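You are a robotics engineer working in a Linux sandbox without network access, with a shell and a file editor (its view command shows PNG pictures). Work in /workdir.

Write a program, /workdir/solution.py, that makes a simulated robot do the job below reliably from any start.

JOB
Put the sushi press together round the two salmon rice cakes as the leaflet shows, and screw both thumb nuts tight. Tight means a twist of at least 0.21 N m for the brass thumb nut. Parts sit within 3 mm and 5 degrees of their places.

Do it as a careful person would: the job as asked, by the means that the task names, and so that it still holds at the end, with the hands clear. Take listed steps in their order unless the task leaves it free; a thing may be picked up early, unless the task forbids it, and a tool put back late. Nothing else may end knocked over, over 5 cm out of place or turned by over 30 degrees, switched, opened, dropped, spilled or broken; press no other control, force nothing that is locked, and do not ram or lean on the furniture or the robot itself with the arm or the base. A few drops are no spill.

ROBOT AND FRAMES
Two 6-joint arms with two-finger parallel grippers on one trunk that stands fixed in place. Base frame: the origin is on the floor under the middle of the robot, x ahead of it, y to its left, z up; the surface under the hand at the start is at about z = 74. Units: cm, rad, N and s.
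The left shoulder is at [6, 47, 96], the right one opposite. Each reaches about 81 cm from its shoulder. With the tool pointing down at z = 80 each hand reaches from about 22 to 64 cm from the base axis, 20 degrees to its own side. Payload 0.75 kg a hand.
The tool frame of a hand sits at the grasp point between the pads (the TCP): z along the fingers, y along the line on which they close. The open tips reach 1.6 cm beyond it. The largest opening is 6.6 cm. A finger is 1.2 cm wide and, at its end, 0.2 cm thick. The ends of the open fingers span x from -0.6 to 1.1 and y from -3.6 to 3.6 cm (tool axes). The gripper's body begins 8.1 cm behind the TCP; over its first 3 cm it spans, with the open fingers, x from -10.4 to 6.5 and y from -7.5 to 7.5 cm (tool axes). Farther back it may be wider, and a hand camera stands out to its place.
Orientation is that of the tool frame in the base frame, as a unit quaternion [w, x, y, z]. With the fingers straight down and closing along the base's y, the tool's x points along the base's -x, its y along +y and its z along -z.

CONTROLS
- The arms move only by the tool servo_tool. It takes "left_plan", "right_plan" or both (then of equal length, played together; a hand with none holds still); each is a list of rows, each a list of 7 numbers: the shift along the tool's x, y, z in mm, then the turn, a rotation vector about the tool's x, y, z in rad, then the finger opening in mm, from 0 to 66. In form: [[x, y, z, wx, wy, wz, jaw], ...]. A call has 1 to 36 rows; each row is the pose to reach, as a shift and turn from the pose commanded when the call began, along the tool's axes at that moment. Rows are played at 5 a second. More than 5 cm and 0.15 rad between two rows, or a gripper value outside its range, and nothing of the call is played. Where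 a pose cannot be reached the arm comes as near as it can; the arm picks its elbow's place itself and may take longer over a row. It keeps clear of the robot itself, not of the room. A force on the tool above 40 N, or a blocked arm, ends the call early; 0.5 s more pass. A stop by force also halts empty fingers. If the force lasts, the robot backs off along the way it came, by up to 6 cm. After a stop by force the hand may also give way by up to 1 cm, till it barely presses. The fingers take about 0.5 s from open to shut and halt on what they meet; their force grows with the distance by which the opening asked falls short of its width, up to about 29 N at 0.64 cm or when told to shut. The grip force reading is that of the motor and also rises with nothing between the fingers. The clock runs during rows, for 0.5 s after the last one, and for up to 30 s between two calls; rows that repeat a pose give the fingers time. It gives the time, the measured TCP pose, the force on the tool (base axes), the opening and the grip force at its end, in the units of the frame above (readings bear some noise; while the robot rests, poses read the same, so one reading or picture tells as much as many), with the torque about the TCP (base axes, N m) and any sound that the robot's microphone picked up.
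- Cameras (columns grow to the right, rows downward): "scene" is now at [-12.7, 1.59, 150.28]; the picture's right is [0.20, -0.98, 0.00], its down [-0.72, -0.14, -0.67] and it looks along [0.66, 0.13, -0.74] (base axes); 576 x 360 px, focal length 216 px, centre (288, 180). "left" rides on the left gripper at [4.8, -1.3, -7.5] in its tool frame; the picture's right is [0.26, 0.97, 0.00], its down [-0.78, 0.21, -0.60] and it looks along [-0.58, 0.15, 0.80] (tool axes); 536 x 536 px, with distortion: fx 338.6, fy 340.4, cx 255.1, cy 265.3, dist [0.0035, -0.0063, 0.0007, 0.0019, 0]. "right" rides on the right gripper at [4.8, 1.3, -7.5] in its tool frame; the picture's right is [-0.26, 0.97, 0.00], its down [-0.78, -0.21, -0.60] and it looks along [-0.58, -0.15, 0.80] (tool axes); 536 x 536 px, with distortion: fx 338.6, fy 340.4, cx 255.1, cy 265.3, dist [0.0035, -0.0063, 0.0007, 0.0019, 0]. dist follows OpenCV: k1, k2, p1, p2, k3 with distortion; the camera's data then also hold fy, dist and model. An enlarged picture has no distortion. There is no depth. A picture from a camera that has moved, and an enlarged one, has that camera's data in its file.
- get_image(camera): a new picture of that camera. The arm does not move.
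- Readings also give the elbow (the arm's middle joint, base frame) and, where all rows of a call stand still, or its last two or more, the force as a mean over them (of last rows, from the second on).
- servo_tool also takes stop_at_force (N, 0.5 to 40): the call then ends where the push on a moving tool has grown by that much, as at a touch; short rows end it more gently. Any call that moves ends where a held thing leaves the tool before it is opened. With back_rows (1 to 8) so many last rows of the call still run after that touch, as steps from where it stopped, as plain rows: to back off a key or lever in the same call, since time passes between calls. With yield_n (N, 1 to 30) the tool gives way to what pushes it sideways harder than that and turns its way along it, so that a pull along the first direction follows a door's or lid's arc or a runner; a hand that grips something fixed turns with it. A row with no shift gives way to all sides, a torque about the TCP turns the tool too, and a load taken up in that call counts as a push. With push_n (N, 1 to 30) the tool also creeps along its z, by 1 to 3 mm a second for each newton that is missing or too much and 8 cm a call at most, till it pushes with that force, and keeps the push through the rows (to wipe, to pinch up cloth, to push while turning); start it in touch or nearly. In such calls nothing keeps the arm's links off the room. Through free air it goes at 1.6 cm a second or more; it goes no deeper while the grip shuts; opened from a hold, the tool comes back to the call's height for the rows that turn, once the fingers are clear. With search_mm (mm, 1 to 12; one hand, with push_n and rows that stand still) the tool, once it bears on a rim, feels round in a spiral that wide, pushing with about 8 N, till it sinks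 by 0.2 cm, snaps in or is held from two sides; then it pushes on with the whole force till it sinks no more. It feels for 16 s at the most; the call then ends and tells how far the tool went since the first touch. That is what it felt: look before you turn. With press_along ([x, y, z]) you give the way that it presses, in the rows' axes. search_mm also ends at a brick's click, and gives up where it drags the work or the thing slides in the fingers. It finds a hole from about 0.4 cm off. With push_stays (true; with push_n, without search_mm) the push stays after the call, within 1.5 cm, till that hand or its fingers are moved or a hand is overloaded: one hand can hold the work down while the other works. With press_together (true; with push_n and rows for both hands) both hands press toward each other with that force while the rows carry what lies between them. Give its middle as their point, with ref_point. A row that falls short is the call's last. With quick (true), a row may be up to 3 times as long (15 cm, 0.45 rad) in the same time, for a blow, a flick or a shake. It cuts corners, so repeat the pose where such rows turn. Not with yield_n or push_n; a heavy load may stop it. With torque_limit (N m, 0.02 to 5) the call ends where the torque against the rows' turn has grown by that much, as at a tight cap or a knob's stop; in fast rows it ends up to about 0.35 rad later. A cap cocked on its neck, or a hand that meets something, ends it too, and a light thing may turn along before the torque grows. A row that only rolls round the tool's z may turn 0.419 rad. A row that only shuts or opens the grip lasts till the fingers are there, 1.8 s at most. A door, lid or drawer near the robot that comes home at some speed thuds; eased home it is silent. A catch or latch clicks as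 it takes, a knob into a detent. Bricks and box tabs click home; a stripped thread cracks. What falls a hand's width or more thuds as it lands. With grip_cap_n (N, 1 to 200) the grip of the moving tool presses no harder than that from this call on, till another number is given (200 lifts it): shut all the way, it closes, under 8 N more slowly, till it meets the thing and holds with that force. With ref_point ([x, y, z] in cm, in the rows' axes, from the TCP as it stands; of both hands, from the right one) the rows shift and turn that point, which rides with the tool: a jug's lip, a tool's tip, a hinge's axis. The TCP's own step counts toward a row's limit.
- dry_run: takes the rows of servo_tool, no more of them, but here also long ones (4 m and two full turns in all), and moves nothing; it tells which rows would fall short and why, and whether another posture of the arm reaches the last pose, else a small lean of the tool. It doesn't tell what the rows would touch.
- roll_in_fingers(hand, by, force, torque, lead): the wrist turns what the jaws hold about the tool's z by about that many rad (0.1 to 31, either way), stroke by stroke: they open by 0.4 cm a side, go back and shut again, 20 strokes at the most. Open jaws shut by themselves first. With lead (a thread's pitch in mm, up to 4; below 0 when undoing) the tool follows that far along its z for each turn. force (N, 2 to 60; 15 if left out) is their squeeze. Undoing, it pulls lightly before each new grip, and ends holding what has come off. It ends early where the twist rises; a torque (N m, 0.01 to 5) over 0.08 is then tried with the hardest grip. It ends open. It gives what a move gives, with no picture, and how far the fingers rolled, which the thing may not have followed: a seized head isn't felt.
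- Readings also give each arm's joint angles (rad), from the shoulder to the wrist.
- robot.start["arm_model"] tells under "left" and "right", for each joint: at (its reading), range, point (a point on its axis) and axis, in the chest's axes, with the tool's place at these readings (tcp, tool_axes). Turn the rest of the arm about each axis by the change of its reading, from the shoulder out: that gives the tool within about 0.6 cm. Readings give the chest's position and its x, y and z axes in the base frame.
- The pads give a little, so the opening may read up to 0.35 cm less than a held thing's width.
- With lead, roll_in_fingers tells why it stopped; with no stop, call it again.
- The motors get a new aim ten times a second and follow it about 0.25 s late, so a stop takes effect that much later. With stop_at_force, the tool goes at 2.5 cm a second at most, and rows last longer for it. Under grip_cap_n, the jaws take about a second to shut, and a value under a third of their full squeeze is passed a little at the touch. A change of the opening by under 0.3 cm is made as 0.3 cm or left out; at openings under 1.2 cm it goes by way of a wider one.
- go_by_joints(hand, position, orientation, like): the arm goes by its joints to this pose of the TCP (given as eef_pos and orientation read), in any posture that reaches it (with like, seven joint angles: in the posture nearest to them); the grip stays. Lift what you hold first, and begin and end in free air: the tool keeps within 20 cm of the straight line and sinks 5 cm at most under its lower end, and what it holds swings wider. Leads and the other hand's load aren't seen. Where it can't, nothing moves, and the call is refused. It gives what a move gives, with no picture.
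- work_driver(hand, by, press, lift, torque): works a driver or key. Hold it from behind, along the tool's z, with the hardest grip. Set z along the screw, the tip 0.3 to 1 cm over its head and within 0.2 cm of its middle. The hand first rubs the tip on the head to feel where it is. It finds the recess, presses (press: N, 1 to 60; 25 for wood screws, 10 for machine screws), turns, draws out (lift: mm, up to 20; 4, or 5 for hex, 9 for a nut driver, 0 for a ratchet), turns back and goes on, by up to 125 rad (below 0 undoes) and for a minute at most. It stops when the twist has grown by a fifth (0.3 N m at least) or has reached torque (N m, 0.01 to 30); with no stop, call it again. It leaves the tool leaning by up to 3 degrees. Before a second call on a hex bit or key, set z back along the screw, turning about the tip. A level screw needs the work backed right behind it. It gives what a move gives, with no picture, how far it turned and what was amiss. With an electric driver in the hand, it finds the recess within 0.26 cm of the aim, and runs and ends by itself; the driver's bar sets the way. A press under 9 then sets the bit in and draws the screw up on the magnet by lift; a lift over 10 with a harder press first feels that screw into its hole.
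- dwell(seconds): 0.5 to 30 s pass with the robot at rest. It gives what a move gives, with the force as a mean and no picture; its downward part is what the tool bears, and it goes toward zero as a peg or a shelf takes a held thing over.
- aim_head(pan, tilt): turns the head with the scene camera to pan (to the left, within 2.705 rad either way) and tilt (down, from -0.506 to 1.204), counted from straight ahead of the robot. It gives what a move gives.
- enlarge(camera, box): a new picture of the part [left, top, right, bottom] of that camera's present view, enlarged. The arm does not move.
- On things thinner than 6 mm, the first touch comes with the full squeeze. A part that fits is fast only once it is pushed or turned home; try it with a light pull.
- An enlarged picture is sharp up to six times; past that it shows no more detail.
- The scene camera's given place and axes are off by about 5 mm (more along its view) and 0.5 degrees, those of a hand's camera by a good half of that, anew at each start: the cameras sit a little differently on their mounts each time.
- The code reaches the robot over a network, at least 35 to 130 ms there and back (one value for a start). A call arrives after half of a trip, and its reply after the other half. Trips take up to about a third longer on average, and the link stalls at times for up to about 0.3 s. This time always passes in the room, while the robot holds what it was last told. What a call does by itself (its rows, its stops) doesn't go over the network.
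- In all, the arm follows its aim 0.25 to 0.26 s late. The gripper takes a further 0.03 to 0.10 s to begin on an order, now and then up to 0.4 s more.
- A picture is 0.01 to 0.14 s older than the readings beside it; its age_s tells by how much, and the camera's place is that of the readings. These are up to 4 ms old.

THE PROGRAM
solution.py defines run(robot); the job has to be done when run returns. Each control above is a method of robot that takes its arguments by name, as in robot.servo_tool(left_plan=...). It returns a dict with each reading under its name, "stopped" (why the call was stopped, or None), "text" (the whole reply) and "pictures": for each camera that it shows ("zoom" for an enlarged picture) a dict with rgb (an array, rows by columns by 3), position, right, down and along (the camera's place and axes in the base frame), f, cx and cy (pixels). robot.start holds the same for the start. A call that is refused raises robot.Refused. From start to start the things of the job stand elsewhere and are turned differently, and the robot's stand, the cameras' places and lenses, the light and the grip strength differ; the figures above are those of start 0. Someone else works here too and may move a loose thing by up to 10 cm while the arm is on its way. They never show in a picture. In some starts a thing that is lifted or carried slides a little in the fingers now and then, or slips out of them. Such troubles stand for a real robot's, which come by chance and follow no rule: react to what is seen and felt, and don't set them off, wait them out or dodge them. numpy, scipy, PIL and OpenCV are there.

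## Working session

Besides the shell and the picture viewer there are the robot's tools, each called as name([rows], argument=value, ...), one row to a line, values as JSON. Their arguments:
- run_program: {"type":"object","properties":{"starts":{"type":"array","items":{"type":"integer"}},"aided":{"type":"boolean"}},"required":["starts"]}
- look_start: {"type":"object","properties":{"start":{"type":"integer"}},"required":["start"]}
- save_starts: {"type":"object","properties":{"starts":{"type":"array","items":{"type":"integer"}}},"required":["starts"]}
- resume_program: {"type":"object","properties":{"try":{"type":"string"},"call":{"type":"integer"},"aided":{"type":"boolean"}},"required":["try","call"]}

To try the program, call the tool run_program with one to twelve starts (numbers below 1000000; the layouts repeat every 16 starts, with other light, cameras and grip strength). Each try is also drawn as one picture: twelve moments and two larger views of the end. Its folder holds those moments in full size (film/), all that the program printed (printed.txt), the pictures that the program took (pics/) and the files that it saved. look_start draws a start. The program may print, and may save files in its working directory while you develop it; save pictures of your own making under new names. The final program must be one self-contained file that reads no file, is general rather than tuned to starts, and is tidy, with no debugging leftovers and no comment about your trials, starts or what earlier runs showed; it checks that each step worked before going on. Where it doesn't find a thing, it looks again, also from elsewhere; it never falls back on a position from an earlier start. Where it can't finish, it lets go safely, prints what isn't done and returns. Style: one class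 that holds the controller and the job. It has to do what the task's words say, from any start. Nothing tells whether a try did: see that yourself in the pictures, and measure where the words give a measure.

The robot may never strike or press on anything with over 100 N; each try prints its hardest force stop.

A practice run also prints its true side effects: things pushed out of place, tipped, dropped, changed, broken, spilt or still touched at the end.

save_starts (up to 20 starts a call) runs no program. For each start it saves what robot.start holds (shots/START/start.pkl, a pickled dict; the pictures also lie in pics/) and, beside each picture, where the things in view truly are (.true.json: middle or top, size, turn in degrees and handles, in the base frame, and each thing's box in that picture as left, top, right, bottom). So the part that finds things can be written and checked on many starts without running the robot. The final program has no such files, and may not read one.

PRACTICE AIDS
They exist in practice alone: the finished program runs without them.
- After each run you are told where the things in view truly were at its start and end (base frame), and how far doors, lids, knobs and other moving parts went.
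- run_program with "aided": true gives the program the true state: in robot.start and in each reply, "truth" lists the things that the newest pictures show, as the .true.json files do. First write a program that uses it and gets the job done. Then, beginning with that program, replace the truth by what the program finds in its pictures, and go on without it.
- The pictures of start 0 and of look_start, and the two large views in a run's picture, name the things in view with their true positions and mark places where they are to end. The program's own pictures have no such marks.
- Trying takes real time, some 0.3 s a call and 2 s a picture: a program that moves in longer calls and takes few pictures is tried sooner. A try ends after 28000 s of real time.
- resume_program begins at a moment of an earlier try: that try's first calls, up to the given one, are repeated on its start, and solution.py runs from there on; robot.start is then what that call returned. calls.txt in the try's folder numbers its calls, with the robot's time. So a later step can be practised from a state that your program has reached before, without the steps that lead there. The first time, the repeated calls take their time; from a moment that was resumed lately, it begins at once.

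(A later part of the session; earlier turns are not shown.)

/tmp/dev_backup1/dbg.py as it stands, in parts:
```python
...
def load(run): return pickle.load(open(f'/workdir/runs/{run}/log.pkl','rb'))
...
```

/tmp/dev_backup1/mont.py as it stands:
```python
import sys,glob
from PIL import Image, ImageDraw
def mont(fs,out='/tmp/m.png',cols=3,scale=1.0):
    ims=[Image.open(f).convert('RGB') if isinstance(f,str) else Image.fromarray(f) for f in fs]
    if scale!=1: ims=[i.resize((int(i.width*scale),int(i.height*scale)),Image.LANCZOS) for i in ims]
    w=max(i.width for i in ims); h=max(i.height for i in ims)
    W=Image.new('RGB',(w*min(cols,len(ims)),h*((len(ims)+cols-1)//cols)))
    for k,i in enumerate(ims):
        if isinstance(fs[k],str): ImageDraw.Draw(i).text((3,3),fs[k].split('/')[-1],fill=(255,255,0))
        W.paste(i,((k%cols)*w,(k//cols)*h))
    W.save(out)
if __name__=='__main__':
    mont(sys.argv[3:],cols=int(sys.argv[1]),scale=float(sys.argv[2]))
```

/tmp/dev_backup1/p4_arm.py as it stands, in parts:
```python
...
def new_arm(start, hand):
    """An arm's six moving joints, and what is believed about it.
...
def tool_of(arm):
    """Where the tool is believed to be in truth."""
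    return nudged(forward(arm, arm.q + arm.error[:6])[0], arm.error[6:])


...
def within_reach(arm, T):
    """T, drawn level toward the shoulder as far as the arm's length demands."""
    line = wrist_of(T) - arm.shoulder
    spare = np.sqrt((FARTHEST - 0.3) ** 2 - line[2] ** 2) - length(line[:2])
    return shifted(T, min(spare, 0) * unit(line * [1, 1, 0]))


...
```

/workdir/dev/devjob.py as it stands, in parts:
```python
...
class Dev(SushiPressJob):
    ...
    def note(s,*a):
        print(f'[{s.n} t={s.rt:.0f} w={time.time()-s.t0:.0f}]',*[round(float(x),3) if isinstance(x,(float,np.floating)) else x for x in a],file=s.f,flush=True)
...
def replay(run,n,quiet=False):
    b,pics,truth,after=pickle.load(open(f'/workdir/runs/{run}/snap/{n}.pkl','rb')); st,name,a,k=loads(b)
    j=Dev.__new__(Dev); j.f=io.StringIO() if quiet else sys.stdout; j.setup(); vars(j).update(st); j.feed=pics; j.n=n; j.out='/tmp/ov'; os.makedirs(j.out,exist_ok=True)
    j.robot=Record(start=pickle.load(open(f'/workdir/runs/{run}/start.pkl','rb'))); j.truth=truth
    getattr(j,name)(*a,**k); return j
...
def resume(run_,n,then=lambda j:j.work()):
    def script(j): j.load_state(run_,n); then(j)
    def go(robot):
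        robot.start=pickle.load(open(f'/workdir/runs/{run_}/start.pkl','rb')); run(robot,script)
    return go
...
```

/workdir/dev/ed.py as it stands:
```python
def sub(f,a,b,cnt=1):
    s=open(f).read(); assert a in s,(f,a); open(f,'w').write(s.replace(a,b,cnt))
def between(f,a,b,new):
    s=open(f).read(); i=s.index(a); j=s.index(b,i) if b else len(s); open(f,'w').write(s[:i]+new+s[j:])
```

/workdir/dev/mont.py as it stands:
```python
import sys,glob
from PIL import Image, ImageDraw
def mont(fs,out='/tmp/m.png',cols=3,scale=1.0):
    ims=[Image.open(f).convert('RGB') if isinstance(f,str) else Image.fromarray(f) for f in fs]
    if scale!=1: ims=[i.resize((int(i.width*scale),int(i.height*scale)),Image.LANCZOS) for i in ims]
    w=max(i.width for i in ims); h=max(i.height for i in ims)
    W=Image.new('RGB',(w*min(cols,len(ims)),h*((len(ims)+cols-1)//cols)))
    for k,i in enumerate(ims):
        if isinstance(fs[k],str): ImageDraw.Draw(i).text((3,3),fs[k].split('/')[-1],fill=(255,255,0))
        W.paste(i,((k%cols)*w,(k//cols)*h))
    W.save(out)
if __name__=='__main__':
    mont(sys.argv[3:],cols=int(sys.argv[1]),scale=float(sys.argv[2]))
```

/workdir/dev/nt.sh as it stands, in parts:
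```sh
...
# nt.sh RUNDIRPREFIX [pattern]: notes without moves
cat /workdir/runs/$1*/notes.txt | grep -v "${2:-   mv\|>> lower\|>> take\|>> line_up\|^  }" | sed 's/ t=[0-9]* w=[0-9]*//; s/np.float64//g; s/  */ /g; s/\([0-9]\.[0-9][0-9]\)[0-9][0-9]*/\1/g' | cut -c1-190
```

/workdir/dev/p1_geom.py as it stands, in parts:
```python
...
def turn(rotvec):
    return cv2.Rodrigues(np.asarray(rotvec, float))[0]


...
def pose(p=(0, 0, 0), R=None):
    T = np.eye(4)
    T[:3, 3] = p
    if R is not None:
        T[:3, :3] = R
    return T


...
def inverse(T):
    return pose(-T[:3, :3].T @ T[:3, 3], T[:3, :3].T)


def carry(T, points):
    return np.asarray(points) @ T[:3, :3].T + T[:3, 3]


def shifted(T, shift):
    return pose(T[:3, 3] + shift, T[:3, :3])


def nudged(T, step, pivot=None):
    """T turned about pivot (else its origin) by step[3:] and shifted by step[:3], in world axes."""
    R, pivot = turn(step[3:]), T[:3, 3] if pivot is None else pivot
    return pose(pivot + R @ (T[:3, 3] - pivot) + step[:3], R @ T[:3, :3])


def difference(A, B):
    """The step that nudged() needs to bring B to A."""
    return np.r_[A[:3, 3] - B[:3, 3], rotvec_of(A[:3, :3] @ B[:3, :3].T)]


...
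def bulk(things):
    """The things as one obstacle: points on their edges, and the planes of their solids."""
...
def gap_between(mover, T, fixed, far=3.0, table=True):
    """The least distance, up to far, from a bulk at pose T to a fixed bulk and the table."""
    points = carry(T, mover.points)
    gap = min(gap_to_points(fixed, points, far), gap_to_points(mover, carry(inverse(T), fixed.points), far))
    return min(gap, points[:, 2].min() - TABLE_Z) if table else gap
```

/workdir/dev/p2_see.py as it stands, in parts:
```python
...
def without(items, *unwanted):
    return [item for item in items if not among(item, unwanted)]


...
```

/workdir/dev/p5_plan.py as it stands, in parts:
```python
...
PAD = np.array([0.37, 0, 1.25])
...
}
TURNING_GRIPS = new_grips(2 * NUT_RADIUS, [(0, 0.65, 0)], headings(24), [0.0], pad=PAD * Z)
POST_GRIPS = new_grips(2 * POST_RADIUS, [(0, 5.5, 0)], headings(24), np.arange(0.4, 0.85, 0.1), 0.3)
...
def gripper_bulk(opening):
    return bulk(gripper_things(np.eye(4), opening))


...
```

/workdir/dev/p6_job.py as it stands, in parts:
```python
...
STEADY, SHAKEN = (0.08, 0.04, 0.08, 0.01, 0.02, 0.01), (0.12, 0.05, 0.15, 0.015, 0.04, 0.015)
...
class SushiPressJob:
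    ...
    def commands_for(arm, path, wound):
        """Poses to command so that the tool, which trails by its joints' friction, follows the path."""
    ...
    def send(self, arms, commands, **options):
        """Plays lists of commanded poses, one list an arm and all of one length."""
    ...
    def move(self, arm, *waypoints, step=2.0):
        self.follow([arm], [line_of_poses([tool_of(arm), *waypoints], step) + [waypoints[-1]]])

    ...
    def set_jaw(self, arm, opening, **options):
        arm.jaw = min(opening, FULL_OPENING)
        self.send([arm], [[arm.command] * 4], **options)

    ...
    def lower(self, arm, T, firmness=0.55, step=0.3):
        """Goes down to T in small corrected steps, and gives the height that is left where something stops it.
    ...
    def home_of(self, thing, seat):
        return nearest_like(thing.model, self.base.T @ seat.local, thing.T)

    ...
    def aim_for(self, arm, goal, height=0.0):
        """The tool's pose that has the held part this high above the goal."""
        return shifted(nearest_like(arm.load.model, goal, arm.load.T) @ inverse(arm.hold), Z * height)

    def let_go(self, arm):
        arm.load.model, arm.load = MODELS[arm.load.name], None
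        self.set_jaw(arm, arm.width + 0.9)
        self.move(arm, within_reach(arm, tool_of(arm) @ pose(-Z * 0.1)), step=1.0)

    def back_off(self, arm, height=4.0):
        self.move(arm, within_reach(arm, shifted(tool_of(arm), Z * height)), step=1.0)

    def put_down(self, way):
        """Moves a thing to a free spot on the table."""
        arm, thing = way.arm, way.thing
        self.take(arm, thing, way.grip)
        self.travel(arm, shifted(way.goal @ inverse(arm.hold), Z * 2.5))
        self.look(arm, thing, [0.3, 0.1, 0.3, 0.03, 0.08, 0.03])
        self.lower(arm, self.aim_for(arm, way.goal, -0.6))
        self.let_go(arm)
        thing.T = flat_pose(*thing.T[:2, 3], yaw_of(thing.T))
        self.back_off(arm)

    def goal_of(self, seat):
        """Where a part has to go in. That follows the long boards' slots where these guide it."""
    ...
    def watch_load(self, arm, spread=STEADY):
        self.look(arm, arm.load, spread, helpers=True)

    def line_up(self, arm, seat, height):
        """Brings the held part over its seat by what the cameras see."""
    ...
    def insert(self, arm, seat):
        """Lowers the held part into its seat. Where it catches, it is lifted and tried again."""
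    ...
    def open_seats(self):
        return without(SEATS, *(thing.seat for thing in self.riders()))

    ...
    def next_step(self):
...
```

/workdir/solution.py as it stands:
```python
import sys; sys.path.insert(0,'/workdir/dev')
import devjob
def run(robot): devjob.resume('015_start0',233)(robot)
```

View /tmp/m.png

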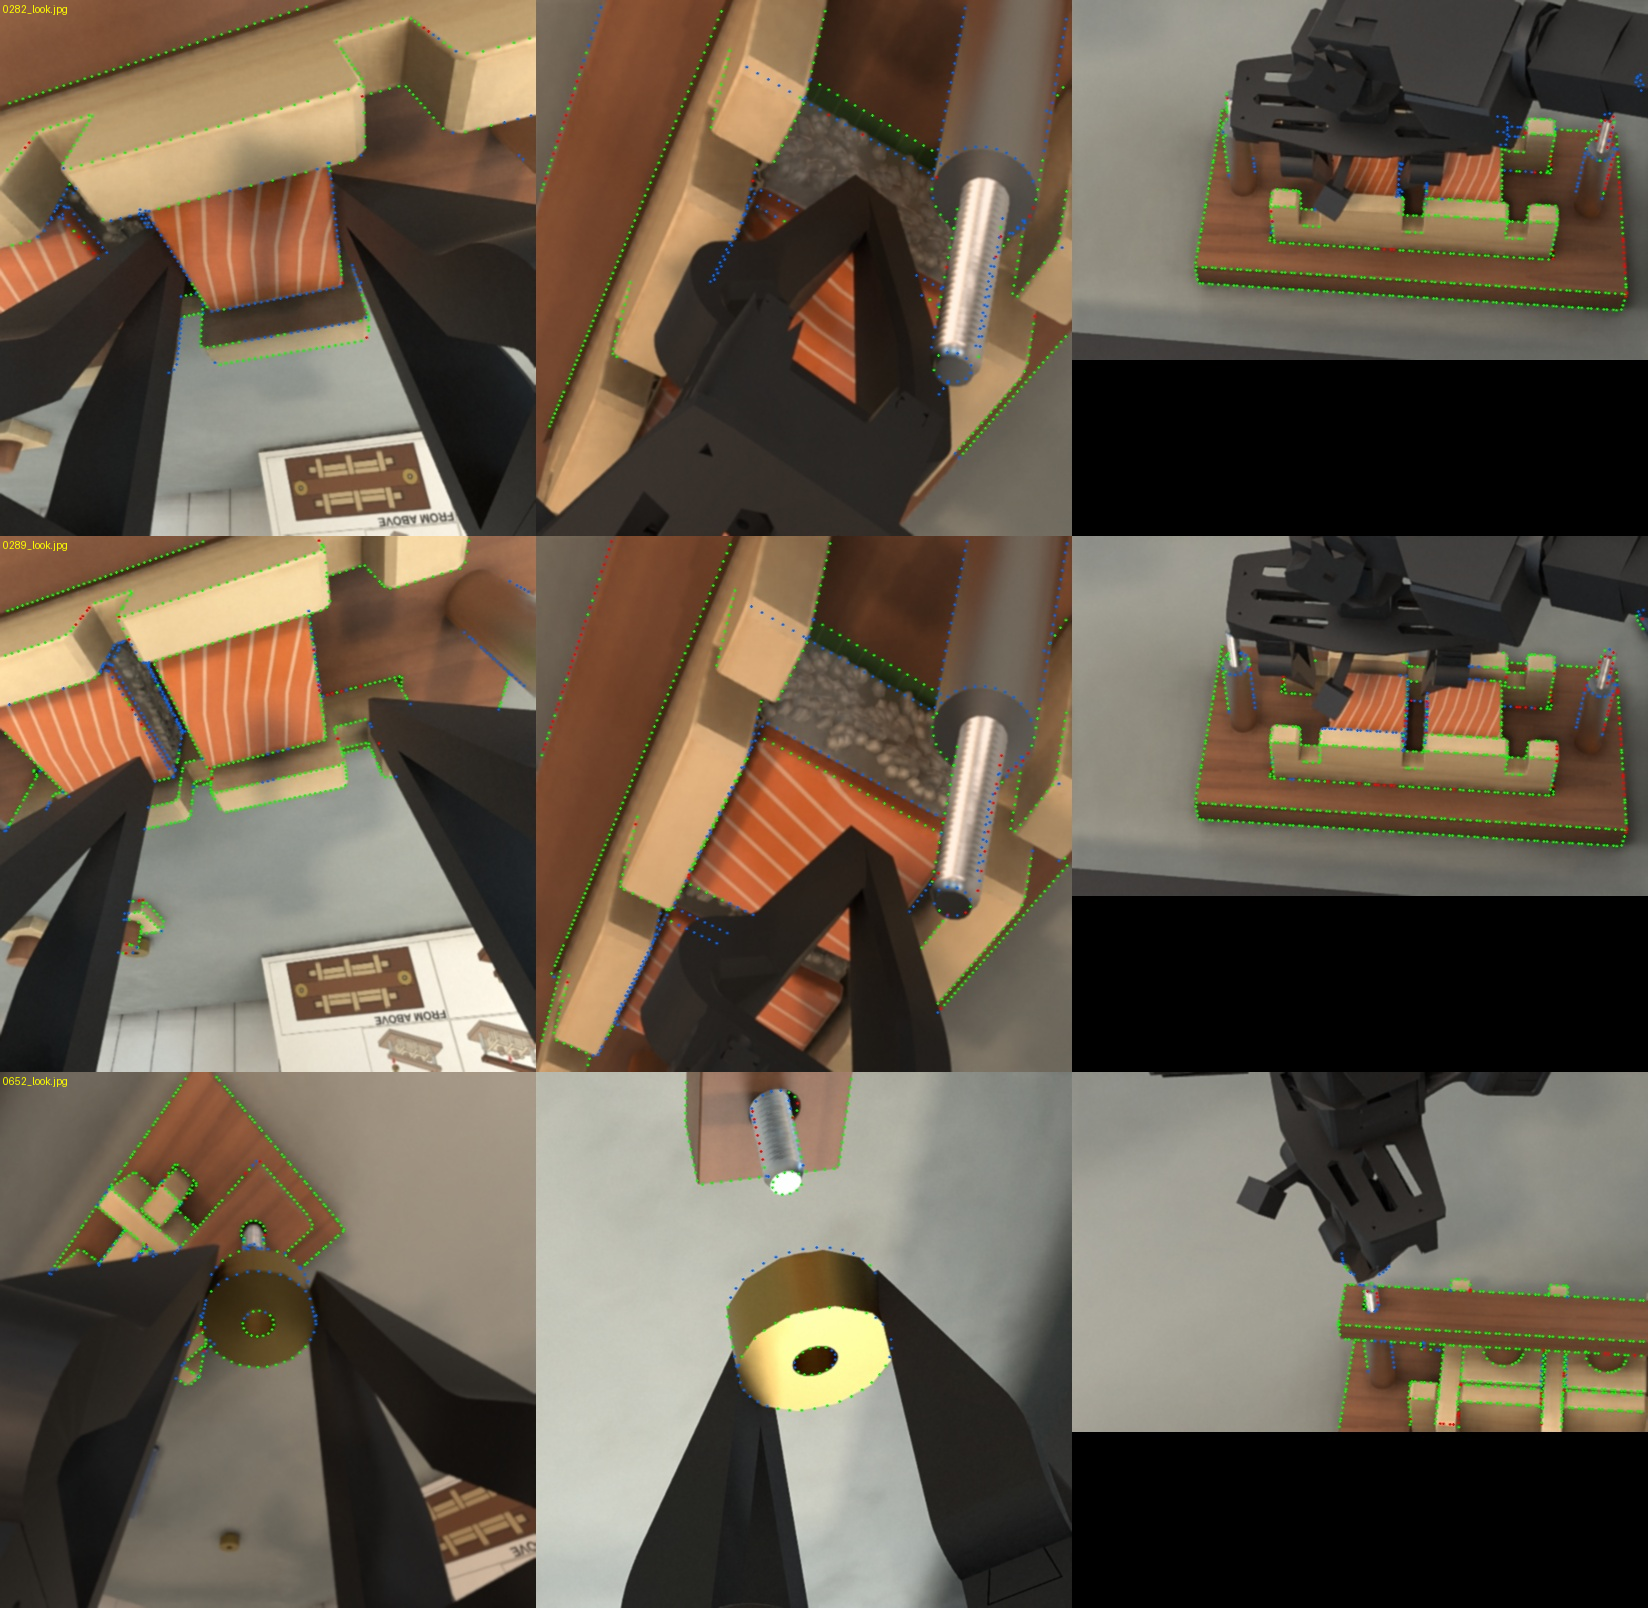

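```bash
cd /workdir/dev; cat > x_nut.py <<'E'
import sys; sys.path.insert(0,'/workdir/dev')
import devjob
from devjob import *
def tr(j,tag):
    r=j.robot.get_image(camera='right'); j.n+=1
    a=j.arms[0]
    j.note(tag,[(t['centre'],t['yaw'],t['tilt'],t['foot_top_z']) for t in r.get('truth',[]) if ('nut' in t['name'] and t['centre'][2]>80) or 'base' in t['name']],'tool',tool_of(a)[:3,3],'q6',a.q[5],'w',a.width,'W',a.wrench)
def roll(j,arm,by,sink=0,**k):
    j.send([arm],[[arm.command@pose(Z*sink*s,turn(Z*by*s)) for s in np.linspace(0,1,int(abs(by)/0.13)+2)[1:]]],**k)
def go(j):
    arm=j.arms[0]; seat=j.open_seats()[0]
    j.note(arm.hold[:3,3],arm.hold[:3,2],arm.limits)
    j.line_up(arm,seat,seat.entry+0.7); tr(j,'above')
    left=j.lower(arm,j.aim_for(arm,j.goal_of(seat),seat.entry-1.0),0.7)
    j.watch_load(arm,SHAKEN); j.note('left',left,difference(arm.load.T,j.home_of(arm.load,seat))); tr(j,'down')
    roll(j,arm,-1.0); tr(j,'back')
    for i in range(3):
        roll(j,arm,0.9,0.02); tr(j,'fwd')
    j.watch_load(arm,SHAKEN); j.note(difference(arm.load.T,j.home_of(arm.load,seat)))
def run(robot): devjob.resume('018_start0',652,go)(robot)
E
cp x_nut.py ../solution.py
```

```text
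(no output)
```

resume_program(try="018_start0", call=652, aided=true)

```text
start 0: the program ran to its end; ended at 844 s after 18 calls; force stops 0; side effects: press nut0 is still touched; picture: runs/019_start0/film.png
truly, at the start (base frame, cm): sushi press base middle [56.8, 3.0, 80.3], turned -90.0 degrees; long slotted board middle [41.0, 29.4, 76.4], turned -117.0 degrees; salmon rice cake middle [42.7, -20.0, 76.4], turned -61.0 degrees; pressing block middle [55.6, -15.0, 75.8], turned -94.0 degrees; long slotted board middle [51.6, 31.5, 76.4], turned -92.0 degrees; salmon rice cake middle [46.1, -27.3, 76.4], turned -68.0 degrees; pressing block middle [55.6, -26.6, 75.8], turned -86.0 degrees; short slotted board middle [66.2, 41.6, 76.1], turned 10.0 degrees; short slotted board middle [60.9, 33.8, 76.1], turned 13.0 degrees; short slotted board middle [60.8, 28.1, 76.1], turned -3.0 degrees; clamp bar middle [42.5, 5.4, 74.8], turned -104.0 degrees; brass thumb nut middle [62.1, -17.7, 74.8], turned 89.0 degrees; brass thumb nut middle [64.9, -24.7, 74.8], turned 55.0 degrees; blue oblong platter middle [44.4, -23.7, 74.4], turned -65.0 degrees
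truly, at the end (base frame, cm): sushi press base middle [33.1, 0.1, 80.3], turned -91.0 degrees; long slotted board middle [36.3, 0.0, 78.2], turned 89.0 degrees; pressing block middle [33.2, 3.3, 81.4], turned -91.0 degrees; long slotted board middle [29.9, 0.2, 78.2], turned -91.0 degrees; salmon rice cake middle [33.1, 3.2, 78.0], turned -91.0 degrees; pressing block middle [33.0, -3.0, 81.4], turned -91.0 degrees; short slotted board middle [33.0, -6.3, 78.5], turned -1.0 degrees; short slotted board middle [33.1, 0.1, 78.5], turned -1.0 degrees; short slotted board middle [33.2, 6.5, 78.5], turned -1.0 degrees; clamp bar middle [33.0, 0.1, 84.0], turned -91.0 degrees; brass thumb nut middle [33.3, 11.3, 86.4], turned 140.0 degrees; brass thumb nut middle [64.9, -24.7, 74.8], turned 55.0 degrees; blue oblong platter middle [44.4, -23.7, 74.4], turned -65.0 degrees
EXC RuntimeError('stopped in row 7 (left hand): the held thing left the tool; the commanded pose is now the measured one')
```

```bash
cd /workdir/dev; cat ../runs/019*/notes.txt | sed 's/ t=[0-9]* w=[0-9]*//; s/  */ /g' | cut -c1-260
```

```text
[652] [-0.27 -0. 1.7 ] [-0.01 0. -1. ] [[-3.05 3.05]
 [-1.82 1.22]
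 [ 0.03 3.11]
 [-3.05 3.05]
 [-1.83 2.2 ]
 [-3.05 3.05]]
[652] >> line_up left nut 2.52
[653] mv l 2 want [-0.24 0.12 -1.56] err [-0.06 0.01 0.01] [ 0.2 -0. -0.1] F [ 3. -5. -1.]
[656] look l hand [ 0. -0.02 -0.04] [-0. 0.1 -0. ] part [-0.02 0.02 -0.2 ] [ 0.1 0.1 -0. ] 0.87 47 obs [-0.01 -0.02 0.07] [-0. 0.1 0. ] 
[657] above [([32.1, 0.9, 80.3], -89.0, 0, [74.0, 86.6]), ([31.7, 12.2, 88.0], 141.0, 1, [87.1, 88.9])] tool [31.72 13.74 89.21] q6 -0.114 w 2.7 W [ 3.4 -4.7 -1.4 0.12 0.06 -0.01]
[657] >> lower left 0.7
[658] mv l 1 want [ 0.12 -0.03 -0.3 ] err [-0.01 0.03 -0.07] [-0.2 -0.3 -0. ] F [-1. -1. 1.]
[659] mv l 1 want [ 0.01 -0.03 -0.3 ] err [-0.02 0.06 0.01] [-0.1 -0.1 -0. ] F [-1. 2. 3.]
[660] mv l 1 want [ 0.02 -0.06 -0.3 ] err [ 0.02 -0.03 -0.19] [0.2 0.3 0.1] F [-2. 3. 0.]
[661] mv l 1 want [-0.02 0.03 -0.3 ] err [ 0.03 -0.03 -0.11] [-0.1 0. 0. ] F [ 1. -1. 1.]
[662] mv l 1 want [-0.03 0.03 -0.16] err [ 0.05 -0.05 0.15] [-0.1 -0.1 -0.1] F [-1. 0. 12.]
[663] mv l 1 want [-0.05 0.05 -0.15] err [ 0.05 -0.05 0.15] [-0.2 -0.2 -0.1] F [ 0. 1. 14.]
[664] mv l 1 want [-0.05 0.05 -0.15] err [ 0.04 -0.04 0.15] [-0.3 -0.3 -0.1] F [-1. 0. 10.]
[665] mv l 1 want [-0.04 0.04 -0.15] err [ 0.05 -0.05 0.15] [-0. -0.1 -0.1] F [-2. 4. 10.]
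[668] look l hand [-0.03 0.03 0.04] [ 0. 0. -0.] part [-0. -0.01 -0.05] [ 0.7 0.5 -0. ] 0.93 44 obs [0.01 0.02 0. ] [-0.1 -0.1 -0.1] 
[668] left 0.147 [ 0.04 -0.05 0.96 0.01 0.01 0. ]
[669] down [([32.1, 1.0, 80.3], -89.0, 0, [74.0, 86.6]), ([31.9, 12.2, 86.4], 141.0, 0, [85.6, 87.3])] tool [31.86 13.7 87.68] q6 -0.117 w 2.7 W [-2.3 4.1 9.7 0. 0.06 0.01]
[670] TEXT servo_tool ["left joints allow a turn about the tool's z of: [3.665, -2.269]", 'stopped in row 7 (left hand): the held thing left the tool; the commanded pose is now the measured one']
[670] EXC Traceback (most recent call last):
 File "/workdir/dev/devjob.py", line 92, in run
 try: (script or Dev.run)(j)
 ~~~~~~~~~~~~~~~~~~~^^^
 File "/workdir/dev/devjob.py", line 98, in script
 def script(j): j.load_state(run_,n); then(j)
 ~~~~^^^
 File "solution.py", line 16, in go
 roll(j,arm,-1.0); tr(j,'back')
 ~~~~^^^^^^^^^^^^
 File "solution.py", line 9, in roll
 j.send([arm],[[arm.command@pose(Z*sink*s,turn(Z*by*s)) for s in np.linspace(0,1,int(abs(by)/0.13)+2)[1:]]],**k)
 ~~~~~~^^^^^^^^^^^^^^^^^^^^^^^^^^^^^^^^^^^^^^^^^^^^^^^^^^^^^^^^^^^^^^^^^^^^^^^^^^^^^^^^^^^^^^^^^^^^^^^^^^^^^^^^^
 File "/workdir/dev/p6_job.py", line 87, in send
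 raise RuntimeError(reply["stopped"])
RuntimeError: stopped in row 7 (left hand): the held thing left the tool; the commanded pose is now the measured one

[670] end
```

```bash
cd /workdir/dev; python3 - <<'E'
from devjob import *
st=pickle.load(open('/workdir/runs/018_start0/start.pkl','rb'))
for h in HANDS:
    a=new_arm(st,h); Ti=inverse(a.tool)
    print(carry(Ti,a.points[5]),Ti[:3,:3]@a.axes[5], a.mount[:3,3])
j=replay('018_start0',652)
print([a.mount[:3,3] for a in j.arms])
for n in (619,640,652):
    j=replay('018_start0',n)
    for a in j.arms:
        if a.load is not None: print(a.name,a.hold[:3,3],a.hold[:3,2])
E
awk '/^\[(63[6-9]|64[0-9]|65[0-2]) /' ../runs/018_start0/notes.txt | sed 's/ t=[0-9]* w=[0-9]*//; s/  */ /g' | cut -c1-190; ls ../runs/019_start0/film; python3 mont.py 3 1.0 ../runs/018_start0/ov/0638_look.jpg ../runs/018_start0/ov/0640_look.jpg $(ls ../runs/019_start0/film/* | tail -1)
```

```text
[-0.   0.  -9.5] [-0.  0. -1.] [ 4.83 -1.35 -7.51]
[ 0.  -0.  -9.5] [0. 0. 1.] [ 4.8   1.28 -7.5 ]
[652 t=0 w=0] look l hand [ 0.03 -0.    0.09] [ 0.7 -0.1  0. ] part [ 0.13 -0.21  0.06] [ 0.4  0.7 -0. ] 0.89 47 obs [-0.08  0.07  0.1 ] [ 0.2 -0.2  0. ] 
[array([ 4.36, -1.3 , -6.97]), array([ 4.74,  1.26, -7.29])]
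[619 t=0 w=0] look r hand [ 0.04 -0.07 -0.04] [ 0.1 -0.1  0.2] part [ 0.01 -0.02  0.02] [ 0.2 -0.3  0. ] 1.0 19 sh0.7
right [ 0.83 -0.02  1.99] [-0.48  0.01 -0.88]
[640 t=0 w=0] look l hand [ 0.01 -0.03 -0.06] [-0.  0. -0.] nu0.7
[652 t=0 w=0] look l hand [ 0.03 -0.    0.09] [ 0.7 -0.1  0. ] part [ 0.13 -0.21  0.06] [ 0.4  0.7 -0. ] 0.89 47 obs [-0.08  0.07  0.1 ] [ 0.2 -0.2  0. ] 
left [-0.27 -0.    1.7 ] [-0.01  0.   -1.  ]
[636] scan 15 ca0.00 ca0.00 lo0.00 []
[636] way nut ('left', np.float64(2.214362387248722), 0.0)
[636] >> fit_part nut
[636] >> take left nut 
[637] mv l 30 want [ 16.93 -46.73 -17.27] err [-0.21 -0. -0.16] [ 0.2 0.1 -0.2] F [-2. 2. 2.]
[638] look l hand [ 0.04 -0.02 -0.04] [0.1 0.1 0. ] 
[639] mv l 4 want [ 1.19 -1.03 -4.8 ] err [ 0.04 0.08 -0.19] [ 0.1 0. -0. ] F [-2. 2. 1.]
[640] look l hand [ 0.01 -0.03 -0.06] [-0. 0. -0.] nu0.7
[642] mv l 5 want [-0.08 0.01 -3.24] err [0.01 0.05 0.03] [-0.3 -0.1 -0.1] F [ 0. -2. 1.]
[642] >> lower left 
[643] mv l 1 want [-0.01 -0.05 -0.3 ] err [-0.12 0.22 -0.41] [0.6 0.5 0.1] F [-6. 6. 1.]
[644] mv l 1 want [ 0.12 -0.22 0.08] err [-0.02 0.02 -0.04] [0. 0.2 0. ] F [ 4. -5. -1.]
[645] grip left 2.7
[646] grip left 2.7
[647] mv l 3 want [0. 0. 1.5] err [-0.19 0.2 -0.64] [0.6 0.6 0.2] F [ 2. -1. -4.]
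[648] mv l 21 want [-11.98 9.1 14.25] err [ 0.14 0.09 -0.2 ] [ 0.5 0.1 -0.1] F [ 3. -5. -1.]
[649] mv r 26 want [11.91 48.59 3.84] err [-0.3 -0.03 -0.34] [-0.7 0.5 0.2] F [-5. -4. -2.]
[652] look l hand [ 0.03 -0. 0.09] [ 0.7 -0.1 0. ] part [ 0.13 -0.21 0.06] [ 0.4 0.7 -0. ] 0.89 47 obs [-0.08 0.07 0.1 ] [ 0.2 -0.2 0. ] 
[652] >> screw_down left nut
[652] EXC Traceback (most recent call last):
[652] end
00_307s.png
01_342s.png
02_360s.png
03_406s.png
04_457s.png
05_482s.png
06_539s.png
07_571s.png
08_640s.png
09_718s.png
10_759s.png
11_844s.png
```

View /tmp/m.png

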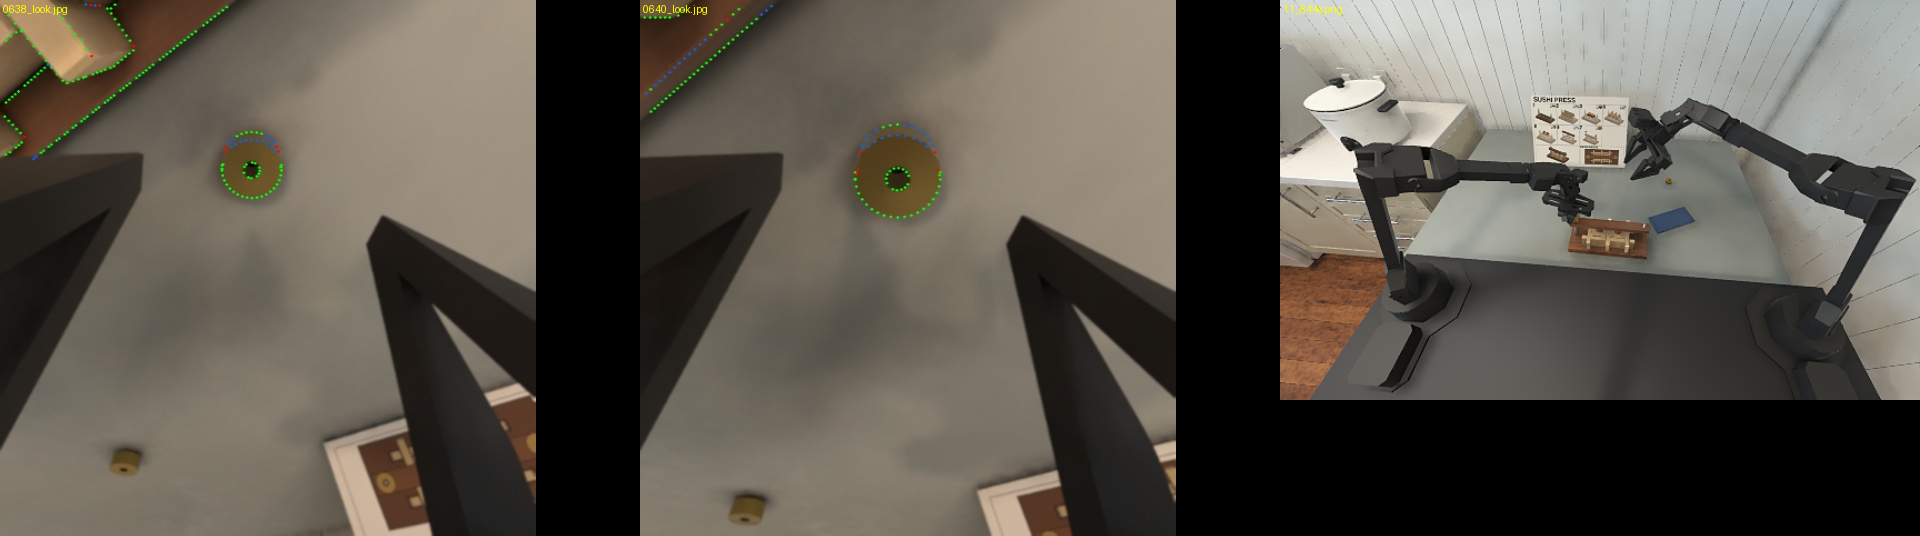

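```bash
cd /workdir/dev; python3 - <<'E'
from ed import *
sub('p5_plan.py','[0.0], pad=PAD * Z)','[0.0], pad=PAD * [0.7, 1, 1])')
f='p6_job.py'
between(f,'    def let_go','    def put_down','''    def let_go(self, arm):
        """Opens the fingers as far as there is room, and draws them up in corrected steps."""
        part, arm.load = arm.load, None
        part.model, T, fixed = MODELS[part.name], tool_of(arm), bulk(without(self.things, part))
        width = CAKE_SIDE if part.name == "cake" else arm.width + 0.1
        self.set_jaw(arm, next((width + room for room in (1.8, 1.5, 1.2, 0.9)
                                if gap_between(gripper_bulk(width + room), T, fixed, 0.3, False) > 0.15), width + 0.7))
        for height in (0.4, 1.0, 2.0, 4.0):
            self.move(arm, within_reach(arm, shifted(T, Z * height)), step=1.0)

''')
sub(f,'        self.back_off(arm)\n','',5)
E
cat > x_nut.py <<'E'
import sys; sys.path.insert(0,'/workdir/dev')
import devjob
from devjob import *
def tr(j,tag):
    r=j.robot.get_image(camera='right'); j.n+=1
    a=j.arms[0]
    j.note(tag,[(t['centre'],t['yaw'],t['tilt']) for t in r.get('truth',[]) if ('nut' in t['name'] and t['centre'][2]>80) or 'base' in t['name']],'tool',tool_of(a)[:3,3],'q6',a.q[5],'w',a.width,'W',a.wrench)
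def twist(j,arm,centre,by,lead=0.125,**k):
    T=tool_of(arm)
    path=[nudged(T,np.array([0,0,-lead*a/6.283,0,0,-a]),centre) for a in np.linspace(0,by,int(abs(by)/0.13)+2)[1:]]
    j.send([arm],[j.commands_for(arm,path,False)],**k)
    j.note('twist err',difference(tool_of(arm),path[-1]))
def screw(j,arm,seat):
    j.note(arm.hold[:3,3],arm.hold[:3,2])
    j.line_up(arm,seat,seat.entry+0.7); tr(j,'above')
    left=j.lower(arm,j.aim_for(arm,j.goal_of(seat),seat.entry-1.3),0.4)
    j.watch_load(arm,SHAKEN); j.note('left',left,difference(arm.load.T,j.home_of(arm.load,seat)),arm.hold[:3,3]); tr(j,'down')
    for i in range(3):
        twist(j,arm,arm.load.T[:3,3],-0.9 if 0 else 0.7); tr(j,'fwd')
    j.watch_load(arm,SHAKEN); j.note(difference(arm.load.T,j.home_of(arm.load,seat)),arm.hold[:3,3])
    raise KeyboardInterrupt
Dev.screw_down=screw
def run(robot): devjob.resume('018_start0',636,lambda j:j.next_step())(robot)
E
cp x_nut.py ../solution.py
```

```text
(no output)
```

resume_program(try="018_start0", call=636, aided=true)

```text
start 0: the program ran to its end; ended at 863 s after 64 calls; force stops 0; side effects: press cake1 broken; press nut0 is still touched; press base is still touched; picture: runs/020_start0/film.png
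truly, at the start (base frame, cm): sushi press base middle [56.8, 3.0, 80.3], turned -90.0 degrees; long slotted board middle [41.0, 29.4, 76.4], turned -117.0 degrees; salmon rice cake middle [42.7, -20.0, 76.4], turned -61.0 degrees; pressing block middle [55.6, -15.0, 75.8], turned -94.0 degrees; long slotted board middle [51.6, 31.5, 76.4], turned -92.0 degrees; salmon rice cake middle [46.1, -27.3, 76.4], turned -68.0 degrees; pressing block middle [55.6, -26.6, 75.8], turned -86.0 degrees; short slotted board middle [66.2, 41.6, 76.1], turned 10.0 degrees; short slotted board middle [60.9, 33.8, 76.1], turned 13.0 degrees; short slotted board middle [60.8, 28.1, 76.1], turned -3.0 degrees; clamp bar middle [42.5, 5.4, 74.8], turned -104.0 degrees; brass thumb nut middle [62.1, -17.7, 74.8], turned 89.0 degrees; brass thumb nut middle [64.9, -24.7, 74.8], turned 55.0 degrees; blue oblong platter middle [44.4, -23.7, 74.4], turned -65.0 degrees
truly, at the end (base frame, cm): sushi press base middle [31.5, 0.6, 80.3], turned -87.0 degrees; long slotted board middle [34.7, 0.8, 78.2], turned 93.0 degrees; pressing block middle [31.3, 3.8, 80.9], turned -86.0 degrees; long slotted board middle [28.3, 0.4, 78.2], turned -87.0 degrees; pressing block middle [31.7, -2.5, 81.4], turned -86.0 degrees; short slotted board middle [31.9, -5.8, 78.5], turned 4.0 degrees; short slotted board middle [31.5, 0.6, 78.5], turned 4.0 degrees; short slotted board middle [31.1, 7.4, 80.1], turned 4.0 degrees; clamp bar middle [22.9, -0.8, 74.8], turned -85.0 degrees; brass thumb nut middle [32.7, 14.4, 83.0], turned -19.0 degrees; brass thumb nut middle [64.9, -24.7, 74.8], turned 55.0 degrees; blue oblong platter middle [44.4, -23.7, 74.4], turned -65.0 degrees
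EXC KeyboardInterrupt()
```

```bash
cd /workdir/dev; cat ../runs/020*/notes.txt | sed 's/ t=[0-9]* w=[0-9]*//; s/  */ /g' | cut -c1-260 | grep -v '^ '
```

```text
[636] way nut ('left', np.float64(2.3844020616402166), 0.0)
[636] >> fit_part nut
[636] >> take left nut 
[637] mv l 30 want [ 16.79 -47.47 -17.27] err [0.03 0.19 0.02] [-2.9 -1.2 0. ] F [-5. 5. 1.]
[638] look l hand [ 0.13 -0.12 -0.04] [-0.1 -0.1 -0. ] nu0.7
[639] mv l 4 want [ 1.27 -0.43 -4.98] err [ 0.03 -0.18 0.05] [-3.2 -1.4 0.1] F [-5. 6. 1.]
[640] look l hand [ 0.01 -0.03 -0.05] [ 0. -0. 0.] nu0.7
[642] mv l 6 want [-0.2 0.23 -3.52] err [-0.01 -0.12 -0.36] [-2.4 -0.8 -0.1] F [-5. 5. 2.]
[643] mv l 1 want [0.01 0.12 0.06] err [-0.02 -0.01 0.03] [-0.2 -0.5 0.1] F [-6. 7. 1.]
[643] >> lower left 
[644] mv l 1 want [ 0.02 0.01 -0.23] err [-0.14 -0.12 0.01] [-0.5 0.6 0.1] F [-5. 6. 2.]
[645] mv l 1 want [0.14 0.12 0. ] err [-0.06 -0.14 -0.47] [-1.3 -0.3 -0. ] F [ 2. -3. 9.]
[646] mv l 1 want [0.06 0.14 0.36] err [ 0.02 -0.01 -0.05] [-0.4 -0.9 -0. ] F [-6. 7. 2.]
[647] grip left 2.7
[648] grip left 2.7
[649] mv l 3 want [0. 0. 1.5] err [ 0.09 -0.47 -0.1 ] [-2.9 -1.4 -0.2] F [ 7. -8. -3.]
[650] mv l 19 want [-12.59 9.43 13.66] err [-0.21 0.33 -0.83] [-2.9 -1.3 0. ] F [ 3. -4. -2.]
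[651] mv r 26 want [11.6 48.69 3.14] err [-0.2 -0.1 -0.36] [-0.7 0.3 0.1] F [-4. -4. -1.]
[654] look l hand [-0.08 0.15 0.09] [0.6 0.7 0.1] part [ 0.01 0. -0.03] [-0.1 0.3 -0. ] 0.65 40 obs [-0.02 0.05 0.09] [0.3 0. 0. ] ba0.0 lo0.6 sh0.1 nu0.7
[654] [0.31 0.01 1.78] [-0.02 0. -1. ]
[654] >> line_up left nut 2.52
[655] mv l 1 want [ 0.55 -0.1 -0.82] err [-0.16 0.19 0.7 ] [-1. -0.7 -0.2] F [-2. 4. -1.]
[656] mv l 1 want [ 0.16 -0.19 -0.7 ] err [ 0.09 -0.12 0.02] [ 0. 0.2 -0.2] F [-2. 3. -1.]
[657] mv l 1 want [-0.09 0.12 -0.02] err [-0.15 0.22 -0.79] [-2.3 -1.8 0.1] F [ 4. -5. -1.]
[658] mv l 1 want [ 0.15 -0.22 0.29] err [-0.21 0.29 0.65] [-1.1 -0.8 -0.6] F [-2. 3. -1.]
[659] mv l 1 want [ 0.21 -0.29 -0.15] err [-0.06 -0.03 0.07] [-0.1 0.2 -0.2] F [-3. 4. -1.]
[660] mv l 1 want [ 0.06 0.03 -0.07] err [ 0.1 0.01 -1.82] [-1.4 -1.1 0.3] F [-0. 0. 6.]
[661] mv l 2 want [-0.1 -0.01 1.32] err [-0.42 0.37 0.52] [-1.1 -0.5 -0.5] F [-0. 1. -3.]
[664] look l hand [ 0.09 -0.04 0.01] [ 0. -0.1 0.1] part [-0.01 0.02 0.02] [0.3 0.2 0. ] 0.74 39 obs [-0.03 0.08 -0.07] [-0.1 -0.1 0. ] ba0.7 ba0.0 lo0.6 sh0.1 nu0.7
[665] mv l 1 want [-0.23 0.24 -0.03] err [-1.32 1.62 -1.42] [2.5 2.2 0. ] F [ 2. -3. -3.]
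[666] mv l 3 want [ 1.32 -1.62 0.92] err [ 0.73 -1.21 0.08] [-4.4 -3.2 -0.3] F [-1. 0. -1.]
[667] mv l 2 want [-0.73 1.21 0. ] err [ 0.37 -0.05 0.46] [-0.8 -0.9 0.2] F [-2. 3. -1.]
[668] mv l 1 want [-0.37 0.05 -0.05] err [-0.02 0. 0.19] [-0.5 0.4 0.7] F [-2. 3. -1.]
[669] mv l 1 want [ 0.02 -0. -0.19] err [ 0.97 -1.3 0.19] [-3.7 -2.3 0. ] F [-2. 3. -0.]
[670] mv l 2 want [-0.97 1.3 -0.19] err [-1.27 1.7 -1.61] [ 2.4 1.5 -0.6] F [ 3. -4. -2.]
[671] mv l 3 want [ 1.27 -1.7 1.11] err [-0.45 0.47 0.12] [-0.1 0.7 0.1] F [-1. 2. -2.]
[674] look l hand [-0.05 -0.01 0.01] [0. 0. 0.] part [ 0.01 -0.01 -0. ] [ 0.6 0.3 -0. ] 0.78 41 obs [-0.03 0.09 0.03] [-0.2 -0. 0. ] ba0.0 ba0.1 bl0.1 bl0.0 lo0.0 sh0.1 sh0.1
[675] mv l 1 want [ 0.53 -0.32 0. ] err [ 1.3 -1.69 0.61] [-5. -3.5 0.6] F [-3. 1. -1.]
[676] mv l 3 want [-1.3 1.69 -0.24] err [ 0.12 0.13 -0.24] [-0.2 -0.2 -0.6] F [ 1. -2. -1.]
[677] mv l 1 want [-0.12 -0.13 0. ] err [ 0.03 0.29 -0.06] [ 0.1 -0. -0.1] F [ 0. -1. -1.]
[678] mv l 1 want [-0.03 -0.29 0. ] err [-0.35 0.15 -0.02] [-0. 0.6 0.2] F [ 0. 0. -1.]
[679] mv l 1 want [ 0.35 -0.15 0. ] err [ 1.16 -1.73 0.51] [-5. -3.4 0.3] F [-2. 4. -0.]
[680] mv l 3 want [-1.16 1.73 -0.18] err [ 0.18 -0.15 -0.03] [-0.6 -0.4 -0.8] F [ 1. -0. -2.]
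[681] mv l 1 want [-0.18 0.15 0. ] err [ 0.11 0.02 -0.01] [-0.2 -0.1 -0.1] F [ 2. -2. -2.]
[684] look l hand [-0.02 -0.04 0.01] [-0. 0. 0.] part [ 0.01 -0. -0.01] [0.3 0.2 0. ] 0.8 41 obs [-0. 0.04 0.02] [-0.1 0. -0. ] ba0.0 ba0.1 bl0.0 bl0.0 lo0.0 sh0.1 sh0.0
[685] above [([32.7, 0.8, 80.3], -91.0, 0), ([31.6, 13.3, 88.2], 98.0, 1)] tool [31.81 14.33 89.3 ] q6 -0.129 w 2.7 W [ 1.9 -2.1 -2.1 -0.02 -0.08 0. ]
[685] >> lower left 0.4
[686] mv l 1 want [-0.05 0.03 -0.3 ] err [-0.24 0.38 -1.8 ] [-1.4 -1. 0.2] F [ 0. -1. -1.]
[687] mv l 1 want [ 0.24 -0.38 -0.11] err [-0.18 0.3 -0.14] [ 0.1 -0.3 -0.6] F [-3. 4. -2.]
[690] look l hand [-0.01 -0.07 0.02] [ 0.1 -0. -0. ] part [-0. 0. 0.01] [0.1 0.1 0. ] 0.65 37 obs [ 0.01 -0. -0. ] [-0. 0. -0.] ba0.0 ba0.0 bl0.0 bl0.0 lo0.0 sh0.1 sh0.0 nu0.6
[690] left -0.141 [-0.18 0.24 0.41 0. -0. -0. ] [0.34 0.02 1.77]
[691] down [([32.7, 0.8, 80.3], -91.0, 0), ([31.3, 13.6, 85.9], 98.0, 1)] tool [31.56 14.59 86.97] q6 -0.134 w 2.7 W [-3. 4.3 -1.5 -0.04 -0.07 0.02]
[692] twist err [ 0.01 0.16 -1.45 -0.04 -0.02 0. ]
[693] fwd [([32.7, 0.8, 80.3], -91.0, 0), ([31.3, 13.8, 84.4], 58.0, 4)] tool [31.39 14.74 85.51] q6 -0.884 w 2.7 W [ 1.7 -2. -1.6 -0.06 -0.05 -0.01]
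[694] twist err [ 0.67 0.53 -0.68 -0.05 -0.03 0.03]
[695] fwd [([32.2, 0.5, 80.3], -89.0, 0), ([32.0, 14.3, 83.7], 19.0, 6)] tool [31.97 15.38 84.81] q6 -1.653 w 2.7 W [ 0.1 4. 1.6 -0.1 -0.06 0.04]
[696] twist err [ 0.62 0.12 -0.66 -0.06 -0.03 0.03]
[697] fwd [([31.5, 0.6, 80.3], -87.0, 0), ([32.7, 14.4, 83.0], -19.0, 9)] tool [32.66 15.66 84.14] q6 -2.42 w 2.7 W [ 0.9 2.5 1.9 -0.1 0.02 0.12]
[700] look l hand [-0.05 0.15 -0.03] [-0.2 -0.3 -0.6] part [-0.02 -0. -0.02] [-0. -0.1 0. ] 0.63 35 obs [-0.02 -0.01 0.03] [-0.1 -0.1 0. ] ba0.5 ba0.1 bl0.0 bl0.0 lo0.0 lo0.0 sh0.3 sh0.1 nu0.6
[700] [ 1.91 1.13 -2.44 -0.15 0.01 -0. ] [0.32 0.02 1.79]
[700] EXC Traceback (most recent call last):
KeyboardInterrupt

[700] end
```

View /workdir/runs/020_start0/film.png

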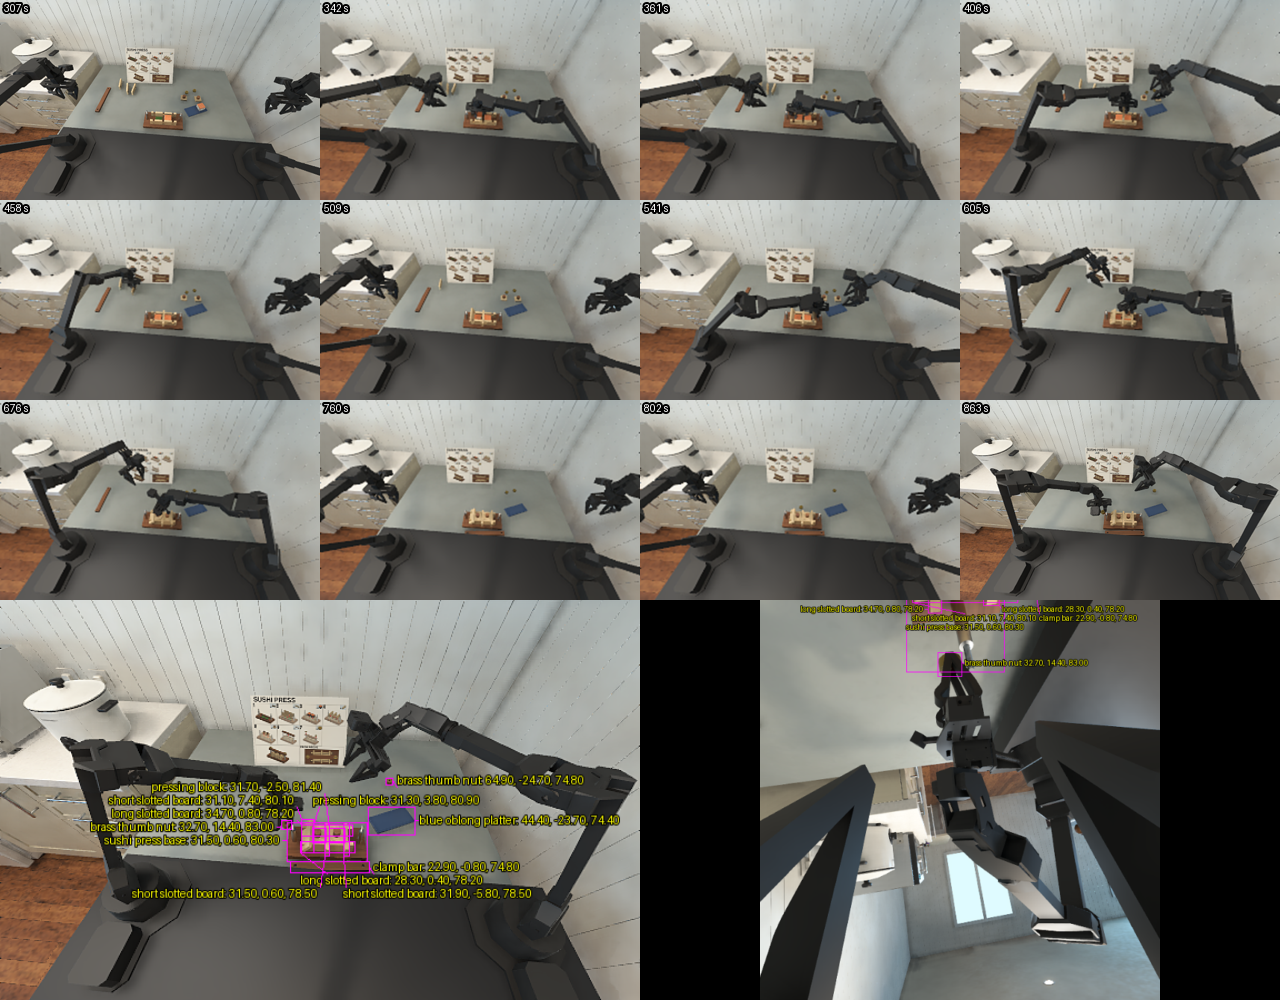

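```bash
cd /workdir/runs; diff <(head -636 018_start0/calls.txt) <(head -636 020_start0/calls.txt) | head -20; diff <(head -652 018_start0/calls.txt) <(head -652 019_start0/calls.txt) | head; sed -n '630,640p' 018_start0/calls.txt
```

```text
270,627c270,627
< 270 346.8 s servo_tool
< 271 347.5 s servo_tool
< 272 348.3 s servo_tool
< 273 349.1 s servo_tool
< 274 349.8 s servo_tool
< 275 350.8 s servo_tool
< 276 351.5 s servo_tool
< 277 352.3 s servo_tool
< 278 353.1 s servo_tool
< 279 353.8 s servo_tool
< 280 353.9 s get_image
< 281 354.0 s enlarge
< 282 354.1 s enlarge
< 283 355.9 s servo_tool
< 284 356.9 s servo_tool
< 285 358.5 s servo_tool
< 286 360.1 s servo_tool
< 287 360.1 s get_image
< 288 360.2 s enlarge
300,326c300,326
< 300 384.1 s servo_tool
< 301 384.2 s get_image
< 302 386.1 s servo_tool
< 303 387.6 s servo_tool
< 304 388.4 s servo_tool
< 305 389.2 s servo_tool
< 306 390.7 s servo_tool
< 307 392.1 s servo_tool
< 308 393.3 s servo_tool
630 801.9 s servo_tool
631 802.7 s servo_tool
632 804.2 s servo_tool
633 804.3 s enlarge
634 804.4 s enlarge
635 804.5 s enlarge
636 804.6 s enlarge
637 811.6 s servo_tool
638 811.6 s get_image
639 813.1 s servo_tool
640 813.2 s get_image
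```

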